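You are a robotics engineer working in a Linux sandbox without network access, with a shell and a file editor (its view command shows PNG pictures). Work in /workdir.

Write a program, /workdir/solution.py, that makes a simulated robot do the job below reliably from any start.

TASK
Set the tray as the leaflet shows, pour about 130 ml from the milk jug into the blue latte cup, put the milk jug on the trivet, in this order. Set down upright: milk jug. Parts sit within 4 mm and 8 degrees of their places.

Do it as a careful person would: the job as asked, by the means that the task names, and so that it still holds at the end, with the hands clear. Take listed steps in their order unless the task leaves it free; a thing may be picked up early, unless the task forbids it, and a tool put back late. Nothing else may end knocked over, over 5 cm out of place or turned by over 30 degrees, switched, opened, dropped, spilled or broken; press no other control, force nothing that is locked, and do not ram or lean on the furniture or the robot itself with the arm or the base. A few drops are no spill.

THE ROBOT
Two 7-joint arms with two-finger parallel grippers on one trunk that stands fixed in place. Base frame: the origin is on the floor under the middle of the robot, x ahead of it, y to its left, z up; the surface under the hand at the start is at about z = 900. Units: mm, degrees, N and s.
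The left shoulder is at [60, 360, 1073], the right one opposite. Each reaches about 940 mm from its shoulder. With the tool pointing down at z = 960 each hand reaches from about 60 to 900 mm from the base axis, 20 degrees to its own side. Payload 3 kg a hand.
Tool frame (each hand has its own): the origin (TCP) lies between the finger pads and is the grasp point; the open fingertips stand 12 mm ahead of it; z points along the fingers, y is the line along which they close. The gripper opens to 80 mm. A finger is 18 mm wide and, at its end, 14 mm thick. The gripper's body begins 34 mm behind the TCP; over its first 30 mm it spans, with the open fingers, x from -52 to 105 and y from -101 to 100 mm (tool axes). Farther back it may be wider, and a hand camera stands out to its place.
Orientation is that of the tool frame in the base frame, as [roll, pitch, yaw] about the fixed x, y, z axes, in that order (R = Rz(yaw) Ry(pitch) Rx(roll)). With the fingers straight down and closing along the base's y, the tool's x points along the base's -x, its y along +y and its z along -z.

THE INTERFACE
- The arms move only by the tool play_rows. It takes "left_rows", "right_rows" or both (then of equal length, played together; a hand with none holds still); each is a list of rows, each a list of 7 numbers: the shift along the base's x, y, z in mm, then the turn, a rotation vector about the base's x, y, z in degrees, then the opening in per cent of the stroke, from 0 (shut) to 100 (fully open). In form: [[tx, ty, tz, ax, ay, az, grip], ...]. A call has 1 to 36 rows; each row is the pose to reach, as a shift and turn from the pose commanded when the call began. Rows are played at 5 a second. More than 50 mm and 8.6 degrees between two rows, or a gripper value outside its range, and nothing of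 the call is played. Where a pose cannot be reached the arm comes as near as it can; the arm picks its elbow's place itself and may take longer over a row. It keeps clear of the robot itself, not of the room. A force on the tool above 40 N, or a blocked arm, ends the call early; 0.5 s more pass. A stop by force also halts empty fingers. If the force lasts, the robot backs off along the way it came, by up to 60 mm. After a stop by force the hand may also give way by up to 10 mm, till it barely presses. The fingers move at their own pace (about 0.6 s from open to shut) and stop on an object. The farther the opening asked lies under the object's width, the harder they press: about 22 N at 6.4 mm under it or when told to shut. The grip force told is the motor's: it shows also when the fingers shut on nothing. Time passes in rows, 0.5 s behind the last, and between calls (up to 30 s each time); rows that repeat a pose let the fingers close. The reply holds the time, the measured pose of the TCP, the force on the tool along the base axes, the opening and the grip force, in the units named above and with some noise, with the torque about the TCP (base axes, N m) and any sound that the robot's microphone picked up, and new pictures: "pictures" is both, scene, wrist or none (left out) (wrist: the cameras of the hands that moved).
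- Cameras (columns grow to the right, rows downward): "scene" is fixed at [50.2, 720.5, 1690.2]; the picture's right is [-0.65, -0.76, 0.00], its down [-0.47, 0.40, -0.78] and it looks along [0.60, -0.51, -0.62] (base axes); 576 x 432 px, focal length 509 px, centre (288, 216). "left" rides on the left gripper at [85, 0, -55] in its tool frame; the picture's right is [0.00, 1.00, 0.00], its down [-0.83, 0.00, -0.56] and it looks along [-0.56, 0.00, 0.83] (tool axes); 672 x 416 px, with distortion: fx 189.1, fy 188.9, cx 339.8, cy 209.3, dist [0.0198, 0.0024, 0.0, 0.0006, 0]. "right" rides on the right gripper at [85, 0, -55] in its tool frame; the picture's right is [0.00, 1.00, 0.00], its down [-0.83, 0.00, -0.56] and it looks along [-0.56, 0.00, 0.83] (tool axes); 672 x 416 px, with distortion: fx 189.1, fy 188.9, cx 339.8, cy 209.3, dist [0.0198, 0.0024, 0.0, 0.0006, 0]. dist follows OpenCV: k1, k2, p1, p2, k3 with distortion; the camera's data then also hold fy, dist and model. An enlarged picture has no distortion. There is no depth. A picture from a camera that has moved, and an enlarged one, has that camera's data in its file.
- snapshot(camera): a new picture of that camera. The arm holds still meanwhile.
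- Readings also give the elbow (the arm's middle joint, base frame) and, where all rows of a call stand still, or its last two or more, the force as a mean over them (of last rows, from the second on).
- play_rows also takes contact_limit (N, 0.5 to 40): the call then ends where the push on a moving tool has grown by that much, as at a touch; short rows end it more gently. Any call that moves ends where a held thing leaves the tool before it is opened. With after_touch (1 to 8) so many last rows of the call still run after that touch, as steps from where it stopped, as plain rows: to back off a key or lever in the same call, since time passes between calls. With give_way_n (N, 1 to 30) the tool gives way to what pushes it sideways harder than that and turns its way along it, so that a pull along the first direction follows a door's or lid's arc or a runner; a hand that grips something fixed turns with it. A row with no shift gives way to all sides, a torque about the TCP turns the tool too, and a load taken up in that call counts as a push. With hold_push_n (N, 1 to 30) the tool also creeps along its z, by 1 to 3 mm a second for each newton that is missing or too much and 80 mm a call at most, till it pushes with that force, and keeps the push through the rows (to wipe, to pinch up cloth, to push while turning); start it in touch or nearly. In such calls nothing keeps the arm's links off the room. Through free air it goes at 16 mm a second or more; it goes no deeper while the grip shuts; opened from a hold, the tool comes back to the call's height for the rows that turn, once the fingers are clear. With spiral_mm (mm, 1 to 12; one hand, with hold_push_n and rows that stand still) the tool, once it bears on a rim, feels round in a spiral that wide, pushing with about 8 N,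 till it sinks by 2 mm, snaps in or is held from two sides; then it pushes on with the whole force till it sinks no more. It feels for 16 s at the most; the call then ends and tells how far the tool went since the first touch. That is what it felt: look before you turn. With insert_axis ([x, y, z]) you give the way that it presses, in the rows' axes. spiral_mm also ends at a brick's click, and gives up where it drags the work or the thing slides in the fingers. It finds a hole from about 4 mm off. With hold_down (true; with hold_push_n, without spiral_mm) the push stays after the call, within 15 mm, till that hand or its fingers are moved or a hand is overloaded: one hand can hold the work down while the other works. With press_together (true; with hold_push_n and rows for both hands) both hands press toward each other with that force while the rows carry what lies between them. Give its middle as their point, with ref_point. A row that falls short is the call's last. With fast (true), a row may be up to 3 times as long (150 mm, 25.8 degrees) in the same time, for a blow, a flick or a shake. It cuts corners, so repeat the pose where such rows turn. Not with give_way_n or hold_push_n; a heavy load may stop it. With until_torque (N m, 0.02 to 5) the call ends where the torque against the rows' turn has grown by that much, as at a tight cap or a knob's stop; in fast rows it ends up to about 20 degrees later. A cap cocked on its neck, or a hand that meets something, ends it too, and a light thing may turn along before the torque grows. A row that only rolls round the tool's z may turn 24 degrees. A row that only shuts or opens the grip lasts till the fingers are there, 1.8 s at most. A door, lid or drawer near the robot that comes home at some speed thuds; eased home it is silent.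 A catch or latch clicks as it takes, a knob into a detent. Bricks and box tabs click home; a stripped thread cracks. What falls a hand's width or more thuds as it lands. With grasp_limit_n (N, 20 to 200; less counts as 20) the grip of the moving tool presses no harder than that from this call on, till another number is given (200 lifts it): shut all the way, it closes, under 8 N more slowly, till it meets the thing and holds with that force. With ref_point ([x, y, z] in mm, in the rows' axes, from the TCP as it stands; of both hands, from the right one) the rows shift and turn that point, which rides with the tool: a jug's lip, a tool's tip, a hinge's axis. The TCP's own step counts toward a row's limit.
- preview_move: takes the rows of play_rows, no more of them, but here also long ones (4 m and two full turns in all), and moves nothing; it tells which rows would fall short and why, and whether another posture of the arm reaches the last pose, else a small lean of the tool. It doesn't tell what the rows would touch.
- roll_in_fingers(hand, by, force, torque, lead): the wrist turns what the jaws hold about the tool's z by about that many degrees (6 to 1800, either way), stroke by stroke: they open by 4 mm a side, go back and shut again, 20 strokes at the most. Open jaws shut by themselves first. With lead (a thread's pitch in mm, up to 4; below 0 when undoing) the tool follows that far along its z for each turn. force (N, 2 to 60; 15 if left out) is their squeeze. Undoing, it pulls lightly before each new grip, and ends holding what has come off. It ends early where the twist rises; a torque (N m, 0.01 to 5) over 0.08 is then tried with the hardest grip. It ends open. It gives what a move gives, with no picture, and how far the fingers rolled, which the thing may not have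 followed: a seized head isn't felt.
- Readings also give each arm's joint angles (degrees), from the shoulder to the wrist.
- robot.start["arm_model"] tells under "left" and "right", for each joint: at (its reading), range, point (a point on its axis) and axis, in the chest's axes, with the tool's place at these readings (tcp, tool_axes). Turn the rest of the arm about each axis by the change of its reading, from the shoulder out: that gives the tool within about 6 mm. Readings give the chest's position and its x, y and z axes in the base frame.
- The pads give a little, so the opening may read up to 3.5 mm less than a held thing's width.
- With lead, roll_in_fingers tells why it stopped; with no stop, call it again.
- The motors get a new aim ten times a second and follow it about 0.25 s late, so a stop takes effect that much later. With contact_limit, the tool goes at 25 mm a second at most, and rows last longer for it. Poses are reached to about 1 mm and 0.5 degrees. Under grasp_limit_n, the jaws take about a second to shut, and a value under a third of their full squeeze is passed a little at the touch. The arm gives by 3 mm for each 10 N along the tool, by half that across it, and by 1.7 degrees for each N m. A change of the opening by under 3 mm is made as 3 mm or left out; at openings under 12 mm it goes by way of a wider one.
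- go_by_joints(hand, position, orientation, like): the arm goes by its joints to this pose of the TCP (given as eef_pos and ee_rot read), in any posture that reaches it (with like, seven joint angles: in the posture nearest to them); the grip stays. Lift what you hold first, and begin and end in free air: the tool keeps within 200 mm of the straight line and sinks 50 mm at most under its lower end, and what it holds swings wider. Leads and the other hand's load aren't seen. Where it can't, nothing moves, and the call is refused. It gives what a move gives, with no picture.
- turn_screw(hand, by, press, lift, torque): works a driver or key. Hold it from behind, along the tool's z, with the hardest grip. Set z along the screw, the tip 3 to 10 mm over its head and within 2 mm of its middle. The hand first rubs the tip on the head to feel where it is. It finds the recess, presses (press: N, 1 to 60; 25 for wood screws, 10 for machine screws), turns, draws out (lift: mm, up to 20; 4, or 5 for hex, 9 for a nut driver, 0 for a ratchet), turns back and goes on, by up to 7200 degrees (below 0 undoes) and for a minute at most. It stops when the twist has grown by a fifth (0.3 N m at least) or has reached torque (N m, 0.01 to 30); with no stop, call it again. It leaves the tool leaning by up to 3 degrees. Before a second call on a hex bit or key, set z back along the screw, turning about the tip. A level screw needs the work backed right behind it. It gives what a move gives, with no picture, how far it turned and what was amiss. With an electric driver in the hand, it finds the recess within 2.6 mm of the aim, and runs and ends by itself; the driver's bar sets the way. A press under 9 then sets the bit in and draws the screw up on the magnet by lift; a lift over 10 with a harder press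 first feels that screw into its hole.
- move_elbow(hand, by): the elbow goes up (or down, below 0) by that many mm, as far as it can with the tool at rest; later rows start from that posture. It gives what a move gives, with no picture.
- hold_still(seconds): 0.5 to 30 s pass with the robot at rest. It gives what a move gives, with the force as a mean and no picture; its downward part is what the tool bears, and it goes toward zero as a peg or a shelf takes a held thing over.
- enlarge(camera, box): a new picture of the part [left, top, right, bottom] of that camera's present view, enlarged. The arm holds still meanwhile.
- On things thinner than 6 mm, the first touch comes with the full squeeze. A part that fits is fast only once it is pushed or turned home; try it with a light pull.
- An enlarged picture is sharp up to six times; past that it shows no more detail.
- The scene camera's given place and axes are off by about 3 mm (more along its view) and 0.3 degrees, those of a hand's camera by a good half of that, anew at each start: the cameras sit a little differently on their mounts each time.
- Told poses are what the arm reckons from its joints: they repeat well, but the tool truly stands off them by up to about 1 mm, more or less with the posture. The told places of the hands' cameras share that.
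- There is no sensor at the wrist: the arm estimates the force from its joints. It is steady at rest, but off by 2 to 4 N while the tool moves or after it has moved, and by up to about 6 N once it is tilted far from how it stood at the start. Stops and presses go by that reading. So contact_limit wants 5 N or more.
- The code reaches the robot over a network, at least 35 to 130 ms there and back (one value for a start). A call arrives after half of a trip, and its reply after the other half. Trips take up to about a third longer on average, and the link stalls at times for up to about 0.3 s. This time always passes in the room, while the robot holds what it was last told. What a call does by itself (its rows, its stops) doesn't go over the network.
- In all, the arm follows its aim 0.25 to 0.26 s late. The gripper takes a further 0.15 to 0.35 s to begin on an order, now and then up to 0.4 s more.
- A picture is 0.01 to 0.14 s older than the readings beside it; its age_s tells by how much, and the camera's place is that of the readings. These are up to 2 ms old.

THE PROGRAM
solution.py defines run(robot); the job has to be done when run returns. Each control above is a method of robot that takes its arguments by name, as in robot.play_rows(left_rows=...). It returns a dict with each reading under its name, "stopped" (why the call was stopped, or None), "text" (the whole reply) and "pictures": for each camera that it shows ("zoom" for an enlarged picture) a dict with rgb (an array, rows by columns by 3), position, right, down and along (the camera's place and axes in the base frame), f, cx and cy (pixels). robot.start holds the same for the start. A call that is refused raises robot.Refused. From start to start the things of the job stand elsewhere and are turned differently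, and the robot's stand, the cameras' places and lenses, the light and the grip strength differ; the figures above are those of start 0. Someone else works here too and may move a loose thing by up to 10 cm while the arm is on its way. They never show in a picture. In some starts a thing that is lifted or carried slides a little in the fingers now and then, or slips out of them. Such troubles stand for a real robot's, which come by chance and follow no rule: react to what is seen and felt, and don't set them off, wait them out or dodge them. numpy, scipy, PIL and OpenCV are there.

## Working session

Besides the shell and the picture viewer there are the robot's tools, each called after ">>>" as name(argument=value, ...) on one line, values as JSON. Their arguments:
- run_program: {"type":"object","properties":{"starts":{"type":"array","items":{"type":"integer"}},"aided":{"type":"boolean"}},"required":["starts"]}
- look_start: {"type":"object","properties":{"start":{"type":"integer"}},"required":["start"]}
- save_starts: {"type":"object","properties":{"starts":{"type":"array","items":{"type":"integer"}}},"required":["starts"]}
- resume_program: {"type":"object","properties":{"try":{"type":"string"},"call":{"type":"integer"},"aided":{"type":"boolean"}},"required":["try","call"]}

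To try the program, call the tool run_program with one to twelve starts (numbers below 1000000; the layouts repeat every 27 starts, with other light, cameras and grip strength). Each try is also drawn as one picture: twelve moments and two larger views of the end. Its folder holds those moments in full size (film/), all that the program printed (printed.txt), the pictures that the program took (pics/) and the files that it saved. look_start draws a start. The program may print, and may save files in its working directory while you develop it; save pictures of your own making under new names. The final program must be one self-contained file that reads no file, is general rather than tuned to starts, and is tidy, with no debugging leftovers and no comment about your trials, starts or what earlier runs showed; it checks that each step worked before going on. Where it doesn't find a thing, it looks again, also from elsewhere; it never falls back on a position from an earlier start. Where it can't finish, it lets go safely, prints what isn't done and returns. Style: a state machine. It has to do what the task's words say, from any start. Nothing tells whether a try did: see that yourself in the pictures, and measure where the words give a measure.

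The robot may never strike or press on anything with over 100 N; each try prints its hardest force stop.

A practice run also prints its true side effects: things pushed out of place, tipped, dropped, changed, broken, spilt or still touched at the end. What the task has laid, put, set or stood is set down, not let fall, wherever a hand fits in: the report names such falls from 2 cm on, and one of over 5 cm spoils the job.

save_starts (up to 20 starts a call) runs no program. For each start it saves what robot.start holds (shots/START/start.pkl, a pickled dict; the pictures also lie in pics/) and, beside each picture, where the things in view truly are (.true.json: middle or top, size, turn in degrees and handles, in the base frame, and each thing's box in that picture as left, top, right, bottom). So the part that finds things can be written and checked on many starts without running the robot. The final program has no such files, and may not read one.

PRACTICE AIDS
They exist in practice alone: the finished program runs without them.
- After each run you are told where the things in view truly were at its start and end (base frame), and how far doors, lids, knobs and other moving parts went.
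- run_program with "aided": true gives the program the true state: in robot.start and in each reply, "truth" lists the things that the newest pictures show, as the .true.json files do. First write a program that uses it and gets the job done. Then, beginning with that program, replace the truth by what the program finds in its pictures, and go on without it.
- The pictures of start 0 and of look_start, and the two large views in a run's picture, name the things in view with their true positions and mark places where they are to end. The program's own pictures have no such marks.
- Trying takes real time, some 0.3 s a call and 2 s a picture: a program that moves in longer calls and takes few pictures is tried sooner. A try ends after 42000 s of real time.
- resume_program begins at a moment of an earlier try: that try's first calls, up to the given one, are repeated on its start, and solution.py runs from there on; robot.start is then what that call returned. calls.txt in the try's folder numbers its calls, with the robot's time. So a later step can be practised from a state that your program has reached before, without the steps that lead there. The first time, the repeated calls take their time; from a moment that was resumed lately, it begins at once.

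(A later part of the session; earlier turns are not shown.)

```bash
cd /workdir && cat src/00_head.py src/10_geometry.py src/20_arm.py
```

```text
"""Latte service: sets the tray as the leaflet shows, pours the milk and puts the jug on the trivet."""

from collections import namedtuple

import cv2
import numpy as np
from scipy.ndimage import grey_closing
from scipy.spatial.transform import Rotation


# ---------------------------------------------------------------- geometry

UP = np.array([0.0, 0.0, 1.0])
DOWN = np.diag([-1.0, 1.0, -1.0])


def vec(*values):
    return np.array(values if len(values) > 1 else values[0], float)


def squared(v):
    return np.einsum("...i,...i", v, v)


def length(v):
    return np.sqrt(squared(v))


def unit(v):
    return v / np.maximum(length(v), 1e-9)[..., None]


def wrapped(angle, period=360.0):
    return (angle + period / 2) % period - period / 2


def bearing(v):
    return np.degrees(np.arctan2(v[..., 1], v[..., 0]))


def frame(position=(0, 0, 0), axes=np.eye(3)):
    """Poses are 4 x 4 matrices; all helpers also take stacks of them."""
    position = np.asarray(position, float)
    pose = np.zeros(np.broadcast_shapes(position.shape[:-1], axes.shape[:-2]) + (4, 4))
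    pose[..., :3, :3], pose[..., :3, 3], pose[..., 3, 3] = axes, position, 1.0
    return pose


def shift(x=0.0, y=0.0, z=0.0):
    return frame(np.stack(np.broadcast_arrays(x, y, z), -1))


def turn(rotation_vector):
    v = np.array(rotation_vector, float)
    axes = Rotation.from_rotvec(v.reshape(-1, 3), degrees=True).as_matrix()
    return frame(axes=axes.reshape(v.shape + (3,)))


def rx(angle):
    return turn(np.multiply.outer(angle, (1, 0, 0)))


def ry(angle):
    return turn(np.multiply.outer(angle, (0, 1, 0)))


def rz(angle):
    return turn(np.multiply.outer(angle, (0, 0, 1)))


def about(point, motion):
    """The motion, made about that point instead of the origin."""
    return frame(point) @ motion @ frame(-np.asarray(point, float))


def place_of(pose):
    return pose[..., :3, 3]


def yaw_of(pose):
    return bearing(pose[..., :3, 0])


def tilt_of(pose):
    return np.degrees(np.arccos(np.clip(pose[..., 2, 2], -1, 1)))


def inverse(pose):
    return np.linalg.inv(pose)


def apply(pose, points):
    return points @ np.swapaxes(pose[..., :3, :3], -1, -2) + pose[..., None, :3, 3]


def at(pose, x=0.0, y=0.0, z=0.0):
    return place_of(pose @ shift(x, y, z))


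def turn_between(a, b):
    """The rotation vector, in base axes, that takes the axes of a to those of b."""
    change = b[..., :3, :3] @ np.swapaxes(a[..., :3, :3], -1, -2)
    return Rotation.from_matrix(change.reshape(-1, 3, 3)).as_rotvec(degrees=True).reshape(change.shape[:-1])


def near(a, b, millimetres, degrees):
    return length(place_of(a) - place_of(b)) <= millimetres and length(turn_between(a, b)) <= degrees


def lean_and_spin(pose):
    """Splits a pose's rotation into turn(lean) @ rz(spin)."""
    lean = unit(np.cross(UP, pose[..., :3, 2])) * tilt_of(pose)[..., None]
    return lean, yaw_of(turn(-lean) @ pose)


def upright(pose):
    return frame(place_of(pose)) @ rz(lean_and_spin(pose)[1])


def glide(a, b, count, long_way=False):
    """Poses on the way from a to b. Lean and spin blend apart, so what is upright stays so."""
    (lean_a, spin_a), (lean_b, spin_b) = lean_and_spin(a), lean_and_spin(b)
    spin = wrapped(spin_b - spin_a)
    if long_way:
        spin = spin - 360 * np.sign(spin)
    part = np.arange(1, count + 1) / count

    def blend(first, last):
        return first[..., None, :] + (last - first)[..., None, :] * part[:, None]

    return (frame(blend(place_of(a), place_of(b))) @ turn(blend(lean_a, lean_b))
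            @ rz(np.asarray(spin_a)[..., None] + np.asarray(spin)[..., None] * part))


def grid(*choices):
    """Every combination of the choices, as one flat array for each."""
    return [g.ravel().astype(float) for g in np.meshgrid(*choices, indexing="ij")]


def cheapest(costs, count):
    """The indices of the lowest finite costs."""
    order = np.argsort(costs)[:count]
    return order[np.isfinite(costs[order])]


def square(middle, half):
    """The corners of a level square."""
    return middle + np.stack(grid((-half, half), (-half, half), (0,)), -1)


def hand_axes(heading=0.0, tilt=0.0, roll=0.0):
    """Fingers down, then leant toward the heading; at roll 0 the camera trails the fingers."""
    return rz(heading) @ ry(-np.asarray(tilt)) @ frame(axes=DOWN) @ rz(roll)


class Solid:
    """A box or a cylinder that the hands keep clear of, by a margin."""

    def __init__(self, pose, half, is_round, margin=0.0):
        self.pose, self.half, self.is_round, self.margin = pose, vec(half), is_round, margin

    def placed(self, pose, margin=0.0):
        return Solid(pose @ self.pose, self.half, self.is_round, self.margin + margin)

    def gap(self, points):
        local = (points - place_of(self.pose)) @ self.pose[:3, :3]
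        x, y, z = np.moveaxis(np.abs(local) - self.half, -1, 0)
        if self.is_round:
            x, y = np.hypot(local[..., 0], local[..., 1]) - self.half[0], np.minimum(z, 0)
        outside = np.sqrt(np.maximum(x, 0) ** 2 + np.maximum(y, 0) ** 2 + np.maximum(z, 0) ** 2)
        return outside + np.minimum(np.maximum(np.maximum(x, y), z), 0) - self.margin

    def blocks(self, eye, points):
        """Whether the solid stands between the eye and each point."""
        start = (eye - place_of(self.pose)) @ self.pose[:3, :3]
        ray = (points - eye) @ self.pose[:3, :3] + 1e-9
        crossings = np.stack([(-self.half - start) / ray, (self.half - start) / ray])
        enter, leave = crossings.min(0).max(-1), crossings.max(0).min(-1)
        if self.is_round:
            flat = (ray[..., :2] ** 2).sum(-1)
            nearest = -ray[..., :2] @ start[:2] / flat
            chord = np.sqrt(np.maximum(nearest ** 2 + (self.half[0] ** 2 - start[:2] @ start[:2]) / flat, 0))
            enter, leave = np.maximum(enter, nearest - chord), np.minimum(leave, nearest + chord)
        return np.maximum(enter, 0) < np.minimum(leave, 0.995)

    def skin(self, spacing=24.0):
        """Points spread over the surface."""
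        steps = [np.linspace(-h, h, int(2 * h / spacing) + 2) for h in self.half]
        if self.is_round:
            angle, z = grid(np.linspace(0, 2 * np.pi, int(7 * self.half[0] / spacing) + 6), steps[2])
            points = np.stack([self.half[0] * np.cos(angle), self.half[0] * np.sin(angle), z], -1)
        else:
            points = np.stack(grid(*steps), -1)
            points = points[(np.abs(points) > self.half - 1e-6).any(1)]
        return apply(self.pose, points)


def box(x, y, z, margin=0.0):
    span = vec(x, y, z)
    return Solid(frame(span.mean(1)), np.abs(span[:, 1] - span[:, 0]) / 2, False, margin)


def disc(radius, z, margin=0.0):
    return Solid(shift(z=np.mean(z)), (radius, radius, (z[1] - z[0]) / 2), True, margin)


def rod(a, b, radius, margin=0.0):
    a, b = vec(a), vec(b)
    along = unit(b - a)
    lean = unit(np.cross(UP, along)) * np.degrees(np.arccos(along[2]))
    return Solid(frame((a + b) / 2) @ turn(lean), (radius, radius, length(b - a) / 2), True, margin)


def clearance(solids, points, radius=0.0):
    """The least gap between the solids and each set of points (or of balls with that radius)."""
    gaps = [(solid.gap(points) - radius).min(-1) for solid in solids]
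    return np.min(gaps, 0) if gaps else np.full(points.shape[:-2], np.inf)
# ---------------------------------------------------------------- arms

FULL_OPENING = 80.0
FINGERTIP = 12.5
PAD_MIDDLE = 4.0
EMPTY = frame(axes=DOWN)
HAND = [
    box((-20, 20), (-101, 101), (-34, -56)),
    box((-30, 30), (-101, 101), (-56, -112)),
    box((-52, -30), (-18, 18), (-45, -80)),
    box((30, 105), (-18, 18), (-45, -80)),
    disc(50, (-230, -112)),
    box((-25, 25), (-95, -50), (-115, -160)),
]
HAND_BODY = np.concatenate([solid.skin() for solid in HAND])
LINK_RADIUS = 66.0
READY_JOINTS = (0, -20, 0, 108, 0, 88, 0)


class Trouble(Exception):
    """A step did not go as it should."""


class Moved(Trouble):
    """A thing is not where it was."""

    def __init__(self, name):
        super().__init__(f"the {name} is not where it was")
        self.name = name


class Lost(Moved):
    """A thing has moved, and it is not known where to."""


class Missing(Trouble):
    """A search has found nothing."""


class Stopped(Trouble):
    """The robot cut a move short."""


class Stuck(Trouble):
    """An arm can't get where it should."""


def hand_skin(opening):
    """Points on the hand, in the tool frame."""
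    x, side, z = grid((-9, 9), (-1, 1), (FINGERTIP, -4.5, -22))
    inner = np.stack([x, side * opening / 2, z], -1)
    outer = np.stack([x, side * (opening / 2 + np.where(z < -10, 25, 14)), z], -1)
    return np.concatenate([inner, outer, HAND_BODY])


def finger_solids(opening):
    """The fingers and the plate that they run on, in the tool frame."""
    solids = [box((-25, 25), (-101, 101), (-34, -56))]
    for side in (-1, 1):
        inner = side * (opening / 2 - 1)
        solids += [box((-10, 10), (inner, inner + side * 16), (-5, FINGERTIP + 1)),
                   box((-12, 12), (inner, inner + side * 28), (-34, -5))]
    return solids


def crowding(solids, points, radius=0.0):
    """Grows as a way passes a solid closer than its ends do, and is infinite if it runs into one."""
    cost = 0.0
    for solid in solids:
        if solid.gap(points.mean(1)).min() > length(np.ptp(points[0], axis=0)) + radius:
            continue
        gaps = solid.gap(points).min(1) - radius
        ends = min(gaps[0], gaps[-1]) - 1.5
        if gaps.min() < min(0, ends):
            return np.inf
        cost += 0.05 * max(0, min(15, ends) - gaps.min())
    return cost


class Kinematics:
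    """Foretells the joint angles along a path: the arm moves its joints as little as it can."""

    def __init__(self, start, side):
        model = start["arm_model"][side]
        chest = frame(start["chest position"], vec(start["chest axes"]).T)
        self.zero, self.limits = vec(model["at"]), vec(model["range"]).T
        self.points = apply(chest, vec(model["point"]))
        self.axes = unit(vec(model["axis"]) @ chest[:3, :3].T)
        self.tool = chest @ frame(model["tcp"], vec(model["tool_axes"]).T)
        self.cross = np.cross(np.eye(3), self.axes[:, None, :])

    def forward(self, joints):
        """The tool poses, and the points and axes of the joints, for a stack of joint angles."""
        angle = np.radians(joints - self.zero)[..., None, None]
        turns = np.eye(3) + np.sin(angle) * self.cross + (1 - np.cos(angle)) * (self.cross @ self.cross)
        points, axes = np.empty((2, len(joints), 7, 3))
        rotation, offset = np.eye(3), np.zeros(3)
        for i in range(7):
            points[:, i], axes[:, i] = rotation @ self.points[i] + offset, rotation @ self.axes[i]
            rotation = rotation @ turns[:, i]
            offset = points[:, i] - rotation @ self.points[i]
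        return frame(offset, rotation) @ self.tool, points, axes

    def track(self, joints, paths):
        """The joint angles along each path, and how much the worst posture on it strains the arm."""
        joints = np.array(np.broadcast_to(joints, (len(paths), 7)))
        history, strain, slack = [], np.zeros(len(paths)), np.maximum(2 - self.margins(joints), 0)
        for goal in np.swapaxes(paths, 0, 1):
            for _ in range(3):
                pose, points, axes = self.forward(joints)
                twist = np.cross(pose[:, :3, :3], goal[:, :3, :3], axis=1).sum(2) / 2
                error = np.concatenate([(place_of(goal) - place_of(pose)) / 300, twist], 1)
                rates = np.concatenate([np.cross(axes, place_of(pose)[:, None] - points) / 300, axes], 2)
                pull = np.linalg.solve(np.swapaxes(rates, 1, 2) @ rates + 1e-3 * np.eye(6), error[..., None])
                joints = joints + np.clip(np.degrees(rates @ pull)[..., 0], -25, 25)
            history.append(joints)
            strain = np.maximum(strain, self.strain(joints, slack) + np.where(length(error) > 0.006, np.inf, 0))
        return np.stack(history, 1), strain

    def margins(self, joints):
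        """The degrees left to each joint's limits, to a stretched elbow and to a straight wrist."""
        low, high = self.limits
        return np.concatenate([joints - low - 5, high - joints - 5, 2 * (joints[:, [3]] - 38), joints[:, [5]] - 12], 1)

    def strain(self, joints, slack=0.0):
        margins = self.margins(joints) + slack
        return np.where(margins.min(1) < 0, np.inf, (np.maximum(1 - margins / 25, 0) ** 2).sum(1))

    def rate(self, joints, goals, in_hand=EMPTY):
        """What it costs to bring the tool from these joint angles to each goal, and the joint angles there."""
        joints = np.broadcast_to(joints, (len(goals), 7))
        starts = self.forward(joints)[0]
        costs, ends = [], []
        for long_way in (False, True):
            paths = glide(starts @ in_hand, goals @ in_hand, 14, long_way) @ inverse(in_hand)[..., None, :, :]
            history, strain = self.track(joints, paths)
            costs.append(strain + np.abs(history[:, -1] - joints).max(1) / 600)
            ends.append(history[:, -1])
        return np.min(costs, 0), np.array(ends)[np.argmin(costs, 0), np.arange(len(goals))]

    def links(self, joints):
        """The middles of balls that cover the forearm and the wrist."""
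        points = self.forward(joints)[1]
        part = np.linspace(0, 1, 6)[:, None]
        return points[:, [3]] * (1 - part) + points[:, [4]] * part


class Stance:
    """An arm's posture and load, as they are or as they would be."""

    def __init__(self, kinematics, joints, pose, opening, held=None, in_hand=EMPTY):
        self.kinematics, self.joints, self.pose, self.in_hand = kinematics, joints, pose, in_hand
        load = [apply(in_hand, solid.skin(16)) for solid in SHAPES.get(held, ())]
        self.skin = np.concatenate([hand_skin(opening)] + load)

    def along(self, path):
        """The joint angles along a path, and the strain on it."""
        history, strain = self.kinematics.track(self.joints, np.array(path)[None])
        return history[0], strain[0]

    def crowding(self, path, history, solids):
        links = self.kinematics.links(np.concatenate([[self.joints], history]))
        return (crowding(solids, links, LINK_RADIUS)
                + crowding(solids, apply(np.concatenate([[self.pose], path]), self.skin)))

    def route(self, goal, solids):
        """A low, free way to the goal: up or back, across and down. None if there is none."""
        a, b = self.pose @ self.in_hand, goal @ self.in_hand
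        rise, back_a, back_b = grid((0, 15, 30, 55, 95, 150, 230, 320), (0, 100, 220), (0, 100, 220))
        height = min(a[2, 3], b[2, 3]) + rise

        def corner(end, back):
            inward = unit(self.kinematics.points[0, :2] - end[:2, 3])
            return shift(back * inward[0], back * inward[1], np.maximum(height - end[2, 3], 0)) @ end

        first, second = corner(a, back_a), corner(b, back_b)
        paths = np.concatenate([np.concatenate(
            [glide(a, first, 6), glide(first, second, 24, long_way), glide(second, b, 6)], 1)
            for long_way in (False, True)]) @ inverse(self.in_hand)
        history, strain = self.kinematics.track(self.joints, paths)
        detour = np.tile(rise / 1000 + (back_a + back_b) / 1500, 2)
        costs = strain + detour + np.abs(history[:, -1] - self.joints).max(1) / 600
        best, least = None, np.inf
        for i in np.argsort(costs):
            if costs[i] >= least:
                break
            cost = costs[i] + self.crowding(paths[i], history[i], solids)
            if cost < least:
                best, least = paths[i], cost
        return best


class Link:
    """Calls the robot and keeps its newest readings."""

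    def __init__(self, robot):
        self.robot, self.readings = robot, dict(robot.start)

    def call(self, name, **arguments):
        try:
            reply = getattr(self.robot, name)(**arguments)
        except self.robot.Refused as refusal:
            raise Trouble(f"{name} was refused: {refusal}") from None
        self.readings.update(reply)
        return reply


class Arm:
    def __init__(self, link, side):
        self.link, self.side = link, side
        self.kinematics = Kinematics(link.readings, side)
        self.asked_opening = min(self.opening, FULL_OPENING)
        self.held, self.in_hand, self.home = None, EMPTY, self.pose
        self.camera = Camera(self, link.readings["pictures"][side])

    def reading(self, name):
        return self.link.readings[f"{self.side}_{name}"]

    @property
    def pose(self):
        axes = Rotation.from_euler("xyz", self.reading("ee_rot"), degrees=True).as_matrix()
        return frame(self.reading("eef_pos"), axes)

    @property
    def joints(self):
        return vec(self.reading("joint angles"))

    @property
    def opening(self):
        return self.reading("opening")

    @property
    def stance(self):
        opening = max(self.asked_opening if not self.held else 0, self.opening)
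        return Stance(self.kinematics, self.joints, self.pose, opening, self.held, self.in_hand)

    def limbs(self, margin=0.0):
        shoulder, elbow, wrist = self.kinematics.forward(self.joints[None])[1][0, [0, 3, 4]]
        return [rod(shoulder, elbow, LINK_RADIUS, margin),
                rod(elbow, wrist + 60 * unit(wrist - elbow), LINK_RADIUS, margin)]

    def solids(self):
        """This arm as an obstacle to the other."""
        return [box((-55, 105), (-101, 101), (-260, FINGERTIP)).placed(self.pose, 25), *self.limbs(39)]

    def blinds(self):
        """What of this arm can hide things from the other's camera. The forearm meets the wrist from one side."""
        hand = [*HAND, *finger_solids(self.opening), disc(LINK_RADIUS, (-330, -200))]
        _, (points,), (axes,) = self.kinematics.forward(self.joints[None])
        wrist, ahead, aside = points[4], unit(points[4] - points[3]), axes[5] * (-1 if self.side == "left" else 1)
        offset_link = rod(wrist + 70 * aside + 50 * ahead, wrist + 35 * aside - 230 * ahead, 48)
        return [solid.placed(self.pose) for solid in hand] + self.limbs() + [offset_link]

    def play(self, poses, **options):
        """Plays one call. Returns why it was stopped, if it was."""
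        now = self.pose
        grip = np.full((len(poses), 1), 100 * self.asked_opening / FULL_OPENING)
        rows = np.concatenate([place_of(poses) - place_of(now), turn_between(now, poses), grip], 1)
        return self.link.call("play_rows", **{f"{self.side}_rows": rows.round(3).tolist()}, **options)["stopped"]

    def set_opening(self, opening, rows=2, **options):
        self.asked_opening = float(np.clip(opening, 0, FULL_OPENING))
        self.play(np.array([self.pose] * rows), **options)

    def follow(self, path, pace=1.0, touch=None):
        """Moves the tool along the poses, easing in and out. Returns whether it ended at a touch."""
        path = np.concatenate([[self.pose], np.reshape(path, (-1, 4, 4))])
        steps, turns = np.diff(place_of(path), axis=0), turn_between(path[:-1], path[1:])
        rows = np.maximum(np.maximum(length(steps) / 36, length(turns) / 6.2) / pace, 1e-6)
        clock = np.concatenate([[0], np.cumsum(rows)])
        calls = int(np.ceil(clock[-1] / 34))
        count = int(np.ceil(clock[-1] / calls))
        part = np.arange(1, count + 1) / count
        if touch is None:
            part = 0.4 * part + 0.6 * part ** 2 * (3 - 2 * part)
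        for call in range(calls):
            index = np.interp((call + part) * clock[-1] / calls, clock, np.arange(len(path)))
            before = np.minimum(index.astype(int), len(steps) - 1)
            share = (index - before)[:, None]
            poses = frame(place_of(path[before]) + share * steps[before],
                          (turn(share * turns[before]) @ path[before])[:, :3, :3])
            stopped = self.play(poses, **({"contact_limit": touch} if touch else {}))
            if stopped and touch:
                return True
            if stopped:
                raise Stopped(f"the {self.side} arm was stopped: {stopped}")
            if not near(self.pose, poses[-1], 8, 4):
                raise Stuck(f"the {self.side} arm fell short")
        return False

    def settle_at(self, pose, pace=0.5):
        """Goes to a near pose, and once more if it stands off."""
        self.follow(pose, pace)
        if not near(self.pose, pose, 0.6, 1):
            self.follow(pose, pace)

    def raise_elbow(self):
        self.link.call("move_elbow", hand=self.side, by=250)

    def relax(self):
        """Brings the arm back to its easiest posture, with the tool where it is."""
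        if np.abs(self.joints - READY_JOINTS).max() > 20:
            self.link.call("go_by_joints", hand=self.side, position=self.reading("eef_pos"),
                           orientation=self.reading("ee_rot"), like=list(READY_JOINTS))
```

```bash
cd /workdir && cat src/30_things.py src/40_views.py src/55_looks.py src/60_scout.py
```

```text
# ---------------------------------------------------------------- the things

TRAY, TRIVET, MACHINE = "serving board", "trivet", "espresso machine"
SAUCER, CUP, JUG, SPOON = "latte saucer", "blue latte cup", "milk jug", "latte spoon"
BISCUIT_DISH, BISCUIT, SUGAR_DISH, SUGAR = "biscuit dish", "almond biscuit", "sugar dish", "sugar lump"

COUNTER_TOP = 900.0
BOARD_TOP = COUNTER_TOP + 9.5
WORKTOP = box((-2000, 2000), (-2000, 2000), (0, BOARD_TOP))

# A thing's frame has its origin under the middle of its foot, z up and x toward its handle.
SHAPES = {
    TRAY: [box((-165, 165), (-95, 95), (0, 16), 0.5)],
    TRIVET: [disc(56, (0, 8), 1)],
    SAUCER: [disc(70, (15, 21), 3), disc(50, (7, 15), 3), disc(30, (0, 7), 3)],
    BISCUIT_DISH: [disc(29, (11, 22), 0.5), disc(23, (0, 11), 0.5)],
    SUGAR_DISH: [disc(24, (10, 19), 0.5), disc(18, (0, 10), 0.5)],
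    BISCUIT: [disc(16.5, (0, 19), 3)],
    SUGAR: [box((-8, 8), (-8, 8), (0, 16), 3)],
    SPOON: [box((-60, 60), (-11, 11), (0, 8), 4)],
    CUP: [disc(50, (25, 65), 3), disc(40, (0, 25), 3), box((45, 85), (-6, 6), (15, 60), 3)],
    JUG: [disc(44, (0, 70), 3), disc(42, (70, 110), 3),
          box((41, 77), (-9, 9), (28, 104), 4), box((-58, -35), (-12, 12), (90, 110), 5)],
}

# Measured from the spot under the machine's power button: its body, its drip tray, its filter handle,
# the things along the wall, and the room that the leaflet leans in.
FURNITURE = [
    box((-18, 400), (-178, 92), (0, 560), 15),
    box((-57, 0), (-178, 92), (0, 61), 8),
    rod((-105, -65, 193), (0, -94, 208), 14, 20),
    box((85, 400), (-900, -178), (0, 150), 10),
    box((0, 330), (70, 600), (-200, 0)).placed(shift(x=-400) @ ry(-54), 8),
    box((-210, 400), (70, 600), (0, 268), 8),
]
# Till the machine is found, the hands stay high and near the robot.
UNSEEN = [box((730, 2000), (-2000, 2000), (0, 1500)), box((300, 2000), (-2000, 2000), (0, COUNTER_TOP + 280))]

# The leaflet's steps and then the jug: what each goes on, its place there, and the turn after which it looks the same.
PLACES = {
    SAUCER: (TRAY, shift(-78, 0, 11), 0),
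    BISCUIT_DISH: (TRAY, shift(48, 34, 11), 0),
    BISCUIT: (BISCUIT_DISH, shift(z=8), 0),
    SUGAR_DISH: (TRAY, shift(122, 34, 11), 0),
    SUGAR: (SUGAR_DISH, shift(z=8), 90),
    SPOON: (TRAY, shift(80, -52, 11), 360),
    CUP: (SAUCER, shift(z=8) @ rz(180), 360),
    JUG: (TRIVET, shift(z=8), 0),
}
PARKING = {"left": shift(330, 400, 1270) @ EMPTY, "right": shift(330, -400, 1270) @ EMPTY}


def is_aloft(pose):
    """Whether a hand has room there for its arm to change its posture."""
    return pose[2, 3] > 1200 and pose[0, 3] < 560


class Room:
    """Where the things are believed to be, and the ways between them."""

    def __init__(self, arms):
        self.arms, self.poses, self.machine = arms, {}, None

    def other(self, arm):
        return self.arms[arm is self.arms[0]]

    def holder(self, name):
        return next((arm for arm in self.arms if arm.held == name), None)

    def pose(self, name):
        arm = self.holder(name)
        return arm.pose @ arm.in_hand if arm else self.poses[name]

    def goal(self, name):
        """A thing's place. Where its base sits a hair off its own, that is halfway between the two."""
        base, place, _ = PLACES[name]
        spot = place_of(self.poses[base])
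        if base in PLACES and length(place_of(self.goal(base)) - spot) < 3.5:
            spot = (spot + place_of(self.goal(base))) / 2
        return frame(spot) @ rz(yaw_of(self.poses[TRAY])) @ place

    def offset(self, name):
        """How far a thing is from its place: sideways and upward in mm, turned and tilted in degrees."""
        pose, period = inverse(self.goal(name)) @ self.pose(name), PLACES[name][2]
        middle = at(pose, *LOOKS[name].middle) - LOOKS[name].middle
        turned = abs(wrapped(lean_and_spin(pose)[1], period)) if period else 0.0
        return vec(length(middle[:2]), abs(middle[2]), turned, tilt_of(pose))

    def riders(self, name):
        """What stands in its place on the thing, or on that in turn."""
        parts = [part for part, (base, _, _) in PLACES.items() if base == name and {base, part} <= set(self.poses)
                 and not self.holder(part) and self.offset(part)[0] < 12]
        return parts + [rider for part in parts for rider in self.riders(part)]

    def note(self, name, pose):
        """Takes in a sighting. What stands on the thing has moved with it."""
        if name in self.poses:
            old = self.poses[name]
            motion = pose @ inverse(old) if name == TRAY else frame(place_of(pose) - place_of(old))
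            for part in self.riders(name):
                self.poses[part] = motion @ self.poses[part]
        self.poses[name] = pose
        arm = self.holder(name)
        if arm:
            arm.in_hand = inverse(arm.pose) @ pose

    def top(self, name):
        return place_of(self.pose(name))[2] + max(place_of(solid.pose)[2] + solid.half[2] for solid in SHAPES[name])

    def things(self, without=()):
        return [solid.placed(self.pose(name)) for name in self.poses if name not in without for solid in SHAPES[name]]

    def furniture(self):
        return UNSEEN if self.machine is None else [solid.placed(self.machine) for solid in FURNITURE]

    def solids(self, without=()):
        return [WORKTOP] + self.furniture() + self.things(without)

    def obstacles(self, arm):
        return self.solids([arm.held]) + self.other(arm).solids()

    def move(self, arm, goals, pace=1.0):
        """Moves the tool to the first of the goals that has a free way. Returns whether one had."""
        for goal in goals:
            way = arm.stance.route(goal, self.obstacles(arm))
            if way is not None:
                arm.follow(way, pace)
                return True
        return False

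    def park(self, arm):
        if not near(arm.pose, PARKING[arm.side], 10, 5):
            if not self.move(arm, [PARKING[arm.side]]):
                raise Stuck(f"the {arm.side} arm has no way out")
            arm.relax()

    def untangle(self):
        """Lifts the empty hands clear of the things, whatever their arms' postures, and unwinds the arms."""
        for arm in [arm for arm in self.arms if not arm.held]:
            for _ in range(2):
                if not is_aloft(arm.pose):
                    self.draw_out(arm)
            if is_aloft(arm.pose):
                arm.relax()

    def draw_out(self, arm):
        back, aside = grid((0, -80, -160), vec(0, 80, 160) * np.sign(PARKING[arm.side][1, 3]))
        ways = glide(arm.pose, shift(back, aside, max(1270 - arm.pose[2, 3], 0)) @ arm.pose, 30)
        solids, skin = self.obstacles(arm), arm.stance.skin
        costs = vec([crowding(solids, apply(np.concatenate([[arm.pose], way]), skin)) for way in ways])
        for way in ways[cheapest(costs + (back - np.abs(aside)) / 1000, 1)]:
            arm.play(way)
# ---------------------------------------------------------------- pictures

def camera_pose(picture):
    return frame(picture["position"], vec(picture["right"], picture["down"], picture["along"]).T)


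def blurred(image, size):
    return cv2.GaussianBlur(image, (0, 0), size)


def grain(image, size):
    """Which way edges run, however faint, as the cosine and sine of twice their angle. Stripes cancel out."""
    down, across = np.gradient(size * np.log(blurred(image, max(0.55 * size, 0.7)) + 0.1), axis=(0, 1))
    doubled = np.dstack([(down ** 2 - across ** 2).mean(-1), -2 * (down * across).mean(-1)])
    doubled /= length(doubled)[..., None] + 0.03 ** 2
    return blurred(doubled, size) - blurred(doubled, 4 * size)


class View:
    """An enlarged picture from a hand's camera."""

    def __init__(self, picture, tool, opening, offset, white, blinds=()):
        self.rgb = np.asarray(picture["rgb"], np.float32) / np.float32(white)
        self.camera = frame(tool[:3, :3] @ offset) @ camera_pose(picture)
        self.eye = place_of(self.camera)
        self.focal, self.middle = picture["f"], vec(picture["cx"], picture["cy"]) - 0.5
        self.tool = tool
        self.blinds = [solid.placed(tool) for solid in finger_solids(opening)] + list(blinds)
        self.filtered = {}

    def project(self, points):
        local = (points - self.eye) @ self.camera[:3, :3]
        return self.middle + self.focal * local[..., :2] / np.maximum(local[..., 2:], 1)

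    def scale(self, points):
        """Pixels to the millimetre at the points."""
        return self.focal / np.maximum((points - self.eye) @ self.camera[:3, 2], 1)

    def shows(self, points, solids=()):
        """Which of the points lie in the picture with nothing in front of them."""
        pixels = self.project(points)
        seen = ((pixels > 2) & (pixels < vec(self.rgb.shape[1::-1]) - 3)).all(-1)
        for solid in [*self.blinds, *solids]:
            seen &= ~solid.blocks(self.eye, points)
        return seen

    def sample(self, pixels, size=1.0, lens=blurred):
        """The colours at the pixels, or what else a filter of that size makes of the picture."""
        size = 2 ** (round(2 * np.log2(max(size, 0.7))) / 2)
        if (lens, size) not in self.filtered:
            self.filtered[lens, size] = lens(self.rgb, size)
        count = pixels.size // 2
        where = np.resize(np.asarray(pixels, np.float32), (count // 1024 + 1, 1024, 2))
        found = cv2.remap(self.filtered[lens, size], where, None, cv2.INTER_LINEAR, borderMode=cv2.BORDER_REPLICATE)
        return found.reshape(-1, found.shape[-1])[:count].reshape(pixels.shape[:-1] + found.shape[-1:])


class Camera:
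    """The camera on one hand."""

    def __init__(self, arm, picture):
        self.arm = arm
        self.mount = inverse(arm.pose) @ camera_pose(picture)
        self.focal, self.middle = picture["f"], vec(picture["cx"], picture["cy"])
        self.bulge = picture.get("dist", [0])[0]
        self.size = vec(np.shape(picture["rgb"])[1::-1])
        self.offset, self.white = np.zeros(3), np.ones(3)

    def pixels(self, points):
        local = apply(inverse(self.arm.pose @ self.mount), points)
        slopes = local[:, :2] / np.maximum(local[:, 2:], 1)
        return self.middle + self.focal * slopes * (1 + self.bulge * length(slopes)[:, None] ** 2)

    def faces(self, points):
        pixels = self.pixels(points)
        return (pixels.max(0) > 0).all() and (pixels.min(0) < self.size).all()

    def view(self, points, blinds=()):
        """A new picture, enlarged so that the points just fit in."""
        pixels = self.pixels(points)
        low, high = np.clip(pixels.min(0), 0, self.size), np.clip(pixels.max(0), 0, self.size)
        half = self.size / 2 * np.clip(((high - low) / self.size).max(), 1 / 6, 1)
        centre = np.clip((low + high) / 2, half, self.size - half)
        corners = np.concatenate([centre - half, centre + half]).round().astype(int)
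        picture = self.arm.link.call("enlarge", camera=self.arm.side, box=corners.tolist())["pictures"]["zoom"]
        return View(picture, self.arm.pose, self.arm.opening, self.offset, self.white, blinds)

    def calibrate(self, area, counter):
        """Takes the pale counter for white, and learns from the open fingers where the camera truly sits."""
        view = self.view(area)
        colours = view.sample(view.project(counter[view.shows(counter)]))
        self.white = self.white * np.median(colours[colours.sum(1) > np.percentile(colours.sum(1), 55)], 0)
        view = self.view(apply(self.arm.pose, np.stack(grid((-12, 12), (-68, 68), (-12, 18)), -1)))
        view.blinds = []
        starts = view.tool @ shift(*grid(*[(-3, 0, 3)] * 3))
        fingers = fit(OPEN_FINGERS, starts, [view], 1.5, vec(4, 4, 4, 0.01, 0.01, 0.01), drift=0)[0]
        if fingers.share > 0.5:
            self.offset = self.offset - place_of(inverse(view.tool) @ fingers.pose)

    def eyes(self, eye, points, solids, blinds):
        """The best free places for the camera near the eye, and their costs: their distance and what is hidden."""
        inward = unit((self.arm.kinematics.points[0] - eye) * (1, 1, 0))
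        back, aside, rise = grid((0, 70, 150, 230), (0, -100, 100), (0, 60, -110))
        eyes = eye + np.outer(back, inward) + np.outer(aside, np.cross(UP, inward)) + np.outer(rise, UP)
        core = points.mean(0) + np.stack(grid((-50, 0, 50), (-50, 0, 50), (20,)), -1)
        hidden = vec([np.any([solid.blocks(each, core) for solid in blinds], 0).mean() for each in eyes])
        costs = (back + 1.5 * np.abs(aside) + np.abs(rise) * np.where(rise < 0, 1.5, 1)) / 200 + 3 * hidden
        best = cheapest(np.where(clearance(solids, eyes[:, None]) > 30, costs, np.inf), 10)
        return eyes[best], costs[best]

    def stands(self, eye, points, solids, blinds):
        """Free tool poses, the easiest first, with the camera near the eye and the points clear of the fingers."""
        eyes, costs = self.eyes(eye, points, solids, blinds)
        choices = np.array(grid(range(len(eyes)), range(0, 360, 30), range(0, 360, 60), (0, 15, 30)), int)
        which, spin, heading, tilt = choices[:, (choices[3] > 0) | (choices[2] == 0)]
        axes, eyes = hand_axes(heading, tilt, spin + heading), eyes[which]
        tools = frame(eyes) @ axes @ frame(-place_of(self.mount))
        rays = (points - eyes[:, None]) @ axes[:, :3, :3]
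        ahead = np.degrees(np.arctan2(-rays[..., 0], rays[..., 2]))
        aside = np.degrees(np.arcsin(unit(rays)[..., 1]))
        outside = np.maximum(np.maximum(-8 - ahead, ahead - 45), np.abs(aside) - 45).max(1)
        cost = costs[which] + np.maximum(outside, -6) / 12 + tilt / 150
        best = np.argsort(cost)[:360]
        best = best[clearance(solids, apply(tools[best], hand_skin(FULL_OPENING))) > 8][:120]
        if len(best) == 0:
            return []
        cost = cost[best] + self.arm.kinematics.rate(self.arm.joints, tools[best])[0]
        return [tools[best[i]] for i in np.argsort(cost) if np.isfinite(cost[i])]
def dish_edges(rim, z, floor, foot):
    return [edge(oval(rim), z), edge(oval(rim - 2.5), z, (TOP, INSIDE), weight=0.5),
            edge(oval(floor), 8, [(-0.85, 0.53)], weight=0.6), edge(oval(foot), 0, [(0.85, -0.45)], weight=0.3)]


def recess_edges(corners):
    return [edge(corners, 16, [TOP], 6), edge(corners, 11, [INSIDE], 6, 0.5)]


def mirrored(corners):
    return np.concatenate([corners, vec(corners)[::-1] * (1, -1, 1)])


def level(corners, z):
    return np.column_stack([corners, np.full(len(corners), z)])


ALL_ROUND = range(0, 360, 15)
CUP_HANDLE = [(49, -13, 63), (54, -9.5, 62), (61, -7.5, 62), (72, -7, 61), (79, -6.8, 58)]
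JUG_SPOUT = [(-28.6, 28.6, 109.6), (-36, 20.5, 110), (-42, 14.5, 110), (-50, 9, 109), (-56, 4, 108.5), (-57.5, 0, 108)]
# The lump stands on the counter, on the board or in its dish, or it leans on the board's edge.
LUMP_LIES = (np.concatenate([shift(z=vec(COUNTER_TOP, BOARD_TOP, BOARD_TOP + 8.5) + 8),
                             shift(z=COUNTER_TOP + 12.5) @ leanings(28, 8)])[:, None]
             @ rz(np.arange(0, 90, 15)) @ shift(z=-8)).reshape(-1, 4, 4)
LOOKS = {
    MACHINE: Look([edge([(-21, -175), (-21, 86)], 63, spacing=8),
                   edge([(-57, -175), (-57, 86)], 8, [(-1, 0, 0)], 10, 0.7),
                   *[edge([(-52, y), (20, y)], 63, [TOP], 4) for y in (-178, 88.5)],
                   *[edge([(-38, y), (20, y)], 58, [TOP], 5, 0.6) for y in (-196, 106)],
                   *[edge([(-57, y, 12), (-57, y, 55)], faces=[(-1, 0, 0)], spacing=5) for y in (-178, 88.5)]]),
    TRAY: Look([edge(oblong(165, 95, 14), 16, spacing=10), edge(oblong(165, 95, 14), 0, [SIDE], 14, 0.5),
                *recess_edges(oval(31.5, middle=(-78, 0))), *recess_edges(oval(21.3, middle=(48, 34))),
                *recess_edges(oval(16.3, middle=(122, 34))), *recess_edges(oblong(64.7, 13.7, 13.7, (80, -52)))],
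               patch=(70, 16, 95), tint=((-1.7, -0.6), (0.15, 0.42), (-0.28, 0)), spins=range(0, 360, 30)),
    TRIVET: Look([edge(oval(56), 7.7, spacing=6), edge(oval(55.6), 0, [SIDE], 6, 0.5),
                  edge(oval(50), 8, [TOP], 8, 0.5), edge(oval(48), 8, [TOP], 8, 0.5)],
                 patch=(0, 8, 56), tint=((-1.3, -0.5), (0.2, 0.4), (-0.6, -0.25)), lean=3),
    SAUCER: Look([edge(oval(70), 21, spacing=6), edge(oval(67.5), 21, [TOP], 6)],
                 patch=(0, 21, 70), tint=((-0.8, 0.5), (-0.1, 0.08), (-0.08, 0.3)), lean=15),
    BISCUIT_DISH: Look(dish_edges(28.85, 21.7, 17.8, 19.2),
                       patch=(0, 17, 29), tint=((-2.3, -0.5), (-0.8, -0.17), (-0.35, 0.1)), lean=30),
    SUGAR_DISH: Look(dish_edges(23.8, 18.8, 14, 14.7),
                     patch=(0, 15, 24), tint=((-2.5, -0.5), (-0.7, 0), (0.3, 1.3)), lean=30),
    BISCUIT: Look(bulk=np.concatenate([level(oval(r), z) for r, z in (
                      (14.3, 0), (16.5, 2.6), (16.3, 7.8), (13.7, 13.5), (8, 17.5), (2, 19))]),
                  patch=(0, 8, 16), tint=((-1.4, -0.3), (0.18, 0.4), (-0.7, -0.32)), lean=30),
    SUGAR: Look([edge(oblong(7.83, 7.83), 15.85, spacing=2), edge(oblong(7.8, 7.8), 0.15, [SIDE], 2, 0.7),
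                 *[edge([(7.8 * x, 7.8 * y, 0), (7.8 * x, 7.8 * y, 16)], faces=[(x, 0, 0), (0, y, 0)], spacing=2)
                   for x in (-1, 1) for y in (-1, 1)]],
                patch=(0, 12, 10), tint=((-1, 0.3), (-0.16, 0.07), (-0.08, 0.42)), spins=(0, 30, 60), lean=30,
                lies=LUMP_LIES),
    SPOON: Look([edge(oval(16.7, 11.2, (-44, 0), (12, 348)), 6.5),
                 edge([(-10, 1.85), (-28, 1.85)], 6), edge([(-28, -1.85), (-10, -1.85)], 6),
                 edge(oblong(35, 4.9, 1, (25.3, 0)), 7.5, weight=0.6),
                 edge(oblong(35, 4.9, 1, (25.3, 0)), 0.5, [SIDE], weight=0.4)],
                patch=(-44, 6, 13), tint=((-1.5, 0.5), (-0.1, 0.1), (-0.1, 0.3)), spins=ALL_ROUND),
    CUP: Look([edge(oval(49.9, span=(18, 342)), 64, spacing=5), edge(oval(46), 64, (TOP, INSIDE), 5, 0.6),
               edge(CUP_HANDLE, spacing=2.5, weight=1.5), edge(mirrored(CUP_HANDLE)[5:], spacing=2.5, weight=1.5)],
              patch=(0, 64, 50), tint=((-3, -0.8), (-0.7, 0.3), (0.3, 1.5)), spins=ALL_ROUND, lean=12),
    JUG: Look([edge(np.concatenate([level(oval(40.4, span=(-135, 135)), 109.6), mirrored(JUG_SPOUT)]), spacing=4),
               edge(oval(43), 0, [SIDE], 6, 0.5), edge([(45, -9), (72, -9)], 102.3), edge([(72, 9), (45, 9)], 102.3),
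               *[edge([(74.7, y, 100), (74.7, y, 34)], faces=[(1, 0, 0), (0, y / 9, 0)], spacing=4) for y in (-9, 9)]],
              patch=(0, 109, 41), tint=((-1.2, 0.5), (-0.1, 0.15), (-0.15, 0.2)), spins=ALL_ROUND),
}
OPEN_FINGERS = Look([edge(vec(line) * (1, side, 1), faces=[(1, 0, 0)], spacing=1) for side in (-1, 1) for line in (
    [(9.6, 40, 8.7), (9.6, 52.5, 8.7)], [(9.7, 48.8, -5.6), (9.7, 48.8, 7.9)], [(9.7, 53.7, -5.6), (9.7, 53.7, 7.9)],
    [(-6.7, 47.5, -6.7), (8.3, 47.5, -6.7)], [(-7.5, 39.5, -6.3), (-7.5, 46.5, -6.3)],
    [(9.9, 48.6, -8.1), (9.9, 55.6, -19.1)], [(9.9, 56.2, -8.1), (9.9, 61.6, -16.6)],
    [(-8.5, 48.2, -8.3), (-8.5, 54.2, -17.8)])])
# ---------------------------------------------------------------- finding things

# Where the left camera stands, from what it looks at (the right one opposite), and how much wider it then searches.
VIEWPOINTS = [((-140, 195, 420), 1.0), ((-40, 170, 340), 1.4), ((-270, 190, 330), 1.9)]
LOOKOUTS = {"left": shift(400, 300, 1290) @ EMPTY, "right": shift(400, -120, 1290) @ EMPTY}
SHOWS_WELL = 0.4


class Scout:
    """Finds the things with the cameras on the hands, and keeps the room up to date."""

    def __init__(self, room):
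        self.room, self.arms = room, room.arms
        self.letdowns, self.specks = [], np.zeros((0, 3))

    def survey(self):
        """Finds the tray, then what stands behind it, then what lies to its right."""
        room = self.room
        counter = np.stack(grid(range(300, 830, 8), range(-160, 500, 8), (COUNTER_TOP,)), -1)
        for arm in self.arms:
            arm.asked_opening = FULL_OPENING
            room.move(arm, [LOOKOUTS[arm.side]])
        for arm in self.arms:
            arm.camera.calibrate(counter, counter[(counter[:, 0] > 480) & (counter[:, 1] < 420)])
        if not self.spot(TRAY, self.views(counter, self.arms), counter.mean(0), 400):
            self.find([TRAY], counter.mean(0), 300)
        tray = place_of(room.poses[TRAY])
        self.find([CUP, JUG, MACHINE], tray + (170, -10, 0), 190, stand_off=(-70, -30, 0))
        self.track(TRAY, self.arms)
        self.find([SAUCER, BISCUIT_DISH, SUGAR_DISH, SPOON, BISCUIT, SUGAR], tray + (30, -370, 9), 230)
        self.find([TRIVET], tray + (280, -270, 0), 150, stand_off=(-150, 0, 0))

    def post(self, arm, eye, points):
        """Brings a hand's camera near the eye, to look at the points. Returns whether it got there."""
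        other = self.room.other(arm)
        stands = arm.camera.stands(eye, points, self.room.obstacles(arm), other.blinds() if other.held else [])
        return self.room.move(arm, stands[:6])

    def station(self, middle, half, eye):
        """Posts the free hands on both sides of a square, first the one that has to give way."""
        leftward = middle[1] > np.mean([place_of(arm.pose)[1] for arm in self.arms])
        for arm in self.arms if leftward else self.arms[::-1]:
            if not arm.held:
                side = 1 if arm.side == "left" else -1
                self.post(arm, middle + eye * (1, side, 1), square(middle, min(half, 170)))

    def views(self, points, arms):
        return [arm.camera.view(points, self.room.other(arm).blinds()) for arm in arms if arm.camera.faces(points)]

    def close_ups(self, name, pose, arms):
        skin = np.concatenate([solid.skin(30) for solid in SHAPES[name]])
        return self.views(apply(pose, skin + 14 * unit(skin - LOOKS[name].middle)), arms)

    def blinds(self, name):
        """What may hide the thing."""
        return self.room.things([name, PLACES.get(name, (None,))[0]])

    def find(self, names, middle, half, stand_off=(0, 0, 0)):
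        """Searches for things round the middle; those that don't show, further out and from elsewhere."""
        for eye, growth in VIEWPOINTS:
            self.station(middle + stand_off, half, vec(eye))
            reach = half * growth
            count = int(np.ceil(2 * reach / max(260, 7 * min(LOOKS[name].size for name in names))))
            steps = reach * ((2 * np.arange(count) + 1) / count - 1)
            views = [view for x, y in zip(*grid(steps, steps))
                     for view in self.views(square(middle + (x, y, 15), reach / count + 15), self.arms)]
            names = [name for name in names if not (
                self.spot_machine(growth) if name == MACHINE else self.spot(name, views, middle, reach))]
            if not names:
                return
        raise Missing(f"can't find the {' or the '.join(names)}")

    def find_again(self, name):
        """Searches for a thing that is no longer where it was: near there, and then all over the counter."""
        poses = self.room.poses
        self.letdowns.append((name, at(poses[name], *LOOKS[name].middle)))
        height = UP * (COUNTER_TOP if name in (TRAY, TRIVET, CUP, JUG) else BOARD_TOP)
        try:
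            self.find([name], place_of(poses[name]) * (1, 1, 0) + height, 130)
        except Missing:
            self.find([name], place_of(poses[TRAY]) * (1, 1, 0) + (30, -250, 0) + height, 280)

    def letdowns_at(self, name, pose):
        """How often the thing has been missed at that place."""
        middle = at(pose, *LOOKS[name].middle)
        return sum(what == name and length(where - middle) < 10 for what, where in self.letdowns)

    def review(self, names):
        """Looks at things that stand together from above, and searches for those that have gone."""
        places = np.array([place_of(self.room.poses[name]) for name in names])
        self.station((places.min(0) + places.max(0)) / 2, 150, vec(VIEWPOINTS[0][0]))
        for name in names:
            is_covered = name == TRIVET and self.room.riders(name)
            if self.track(name, self.arms) is False and not is_covered:
                self.find_again(name)

    def credit(self, name, pose):
        """How likely it is that the thing lies there, for all else that is known."""
        room, middle = self.room, at(pose, *LOOKS[name].middle)[None]
        is_sunk = middle[0, 2] < COUNTER_TOP + (-3 if name == TRIVET else 3)
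        if is_sunk or room.machine is not None and clearance(room.furniture()[:4], middle) < -10:
            return 0.0
        credit = 0.93 ** self.letdowns_at(name, pose)
        if name in PLACES and PLACES[name][0] in room.poses and length(place_of(pose - room.goal(name))) > 12:
            others = room.things([name, *room.riders(name)])
            credit *= 0.7 if clearance(others, place_of(pose)[None] + 3 * UP) < -0.5 else 1.0
        return credit

    def spot(self, name, views, middle, half):
        """Looks for the thing in the views, then closely at the likeliest places. Returns whether it is there."""
        look = LOOKS[name]
        found = [(merit * self.credit(name, pose), pose) for pose, merit in search(look, views, middle, half)]
        found.sort(key=lambda pair: -pair[0])
        best, most = None, SHOWS_WELL
        for merit, pose in found[:3]:
            if merit > max(0.25, 0.8 * found[0][0]):
                close_ups = self.close_ups(name, pose, self.arms)
                starts = jitter(pose, look, np.minimum(look.freedom[:3], 1.5), np.minimum(look.freedom[3:], 6), 20)
                pose, close_merit = identify(look, starts, close_ups, 2.0, self.blinds(name) if name == TRAY else ())
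                merit = (merit + 2 * close_merit * self.credit(name, pose)) / 3
                if merit > most:
                    best, most = pose, merit
        if best is not None:
            self.room.note(name, face_up(best) if name == SUGAR else best)
        return best is not None

    def spot_machine(self, growth):
        """Looks for the machine's drip tray behind the tray, the cup and the jug."""
        room, look = self.room, LOOKS[MACHINE]
        behind = {TRAY: (305, 108, 0), CUP: (120, 56, 0), JUG: (133, 180, 0)}
        guess = np.median([place_of(room.poses[name]) + behind[name] for name in behind if name in room.poses], 0)
        guess[2], reach = COUNTER_TOP, 42 * growth
        views = self.views(guess + np.stack(grid((-120, 50), (-230, 140), (0, 70)), -1), self.arms)
        starts = frame(guess) @ shift(*grid(np.arange(-reach, reach, 7), np.arange(-reach, reach, 10)))
        best = max(fit(look, starts, views, 3, vec(20, 20, 1.5, 0.1, 0.1, 1), room.things()),
                   key=lambda match: match.share - length(place_of(match.pose) - guess) / 600)
        if best.share > SHOWS_WELL:
            room.machine = best.pose
        return best.share > SHOWS_WELL

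    def track(self, name, arms, views=None):
        """Looks whether a thing is about where it is believed to be, and notes where just.

        Returns whether it is, or None if too little of it is in sight to tell.
        """
        look, belief, blinds, holder = LOOKS[name], self.room.pose(name), self.blinds(name), self.room.holder(name)
        views = [view for view in views or self.close_ups(name, belief, arms) if look.in_sight(belief, view, blinds)]
        if not views:
            return None
        loose = bool(holder or look.lean and (name != CUP or tilt_of(belief) > 2))
        sway = 0.4 if not loose or look.bulk is not None else 1.0 if holder and name == SUGAR else 5.0
        close = vec(6, 6, 4 if name == SPOON else 1.2, sway, sway, 6 if loose else 3)
        far = vec(24, 24, look.freedom[2], *close[3:] * (3 if loose else (1, 1, 4)))
        drift, is_half_hidden = len(views) > 1, holder and look.size < 40

        def better(old, new, lead):
            """The pads' own edges mislead: between them, edges have to fit better and not just be more."""
            fits_better = new.share > old.share + 0.04 or not is_half_hidden
            return new if fits_better and new.evidence > old.evidence + lead else old

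        starts = jitter(belief, look, close[:3] / 3.5, close[3:] / 2)
        match = best_fit(look, starts, views, 2.0, close, blinds, drift, belief)
        if is_half_hidden:
            match = better(fit(look, belief[None], views, 1.0, close / 3, blinds, drift)[0], match, 0.06)
        starts = jitter(belief, look, far[:3] / 3.5, far[3:] / 2, 36)
        starts = np.concatenate([starts, match.pose @ rz(vec(look.spins))])
        if holder and name == SAUCER:
            starts = np.concatenate([starts, sags(belief, look, at(holder.pose, z=10))])
        pose, share, _ = better(match, best_fit(look, starts, views, 3.5, far, blinds, drift), 0.05)
        if share < SHOWS_WELL:
            return False
        if len(look.spins) == 1:
            pose = pose @ rz(-lean_and_spin(inverse(belief) @ pose)[1])
        self.room.note(name, face_up(pose) if name == SUGAR and not holder else pose)
        return True

    def crumbs(self):
        """The middle of the dark specks at the trivet's rim, or of those that it has come to cover, or None."""
        outward = place_of(rz(np.arange(0, 360, 0.5)) @ shift(x=1))
        middle = place_of(self.room.poses[TRIVET]) * (1, 1, 0) + (COUNTER_TOP + 1.5) * UP
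        points = middle + np.arange(58, 64)[:, None, None] * outward
        blinds, specks = self.room.things(), np.zeros(points.shape[:2], bool)
        for view in self.views(points[-1], self.arms):
            light = view.sample(view.project(points), 0.7).sum(-1)
            specks |= (light < 0.7 * grey_closing(light, (1, 21), mode="wrap")) & view.shows(points, blinds)
        if specks.sum() > 24:
            self.specks = points[specks]
        close = self.specks[length(self.specks - middle) < 66]
        return close.mean(0) if len(close) else None
```

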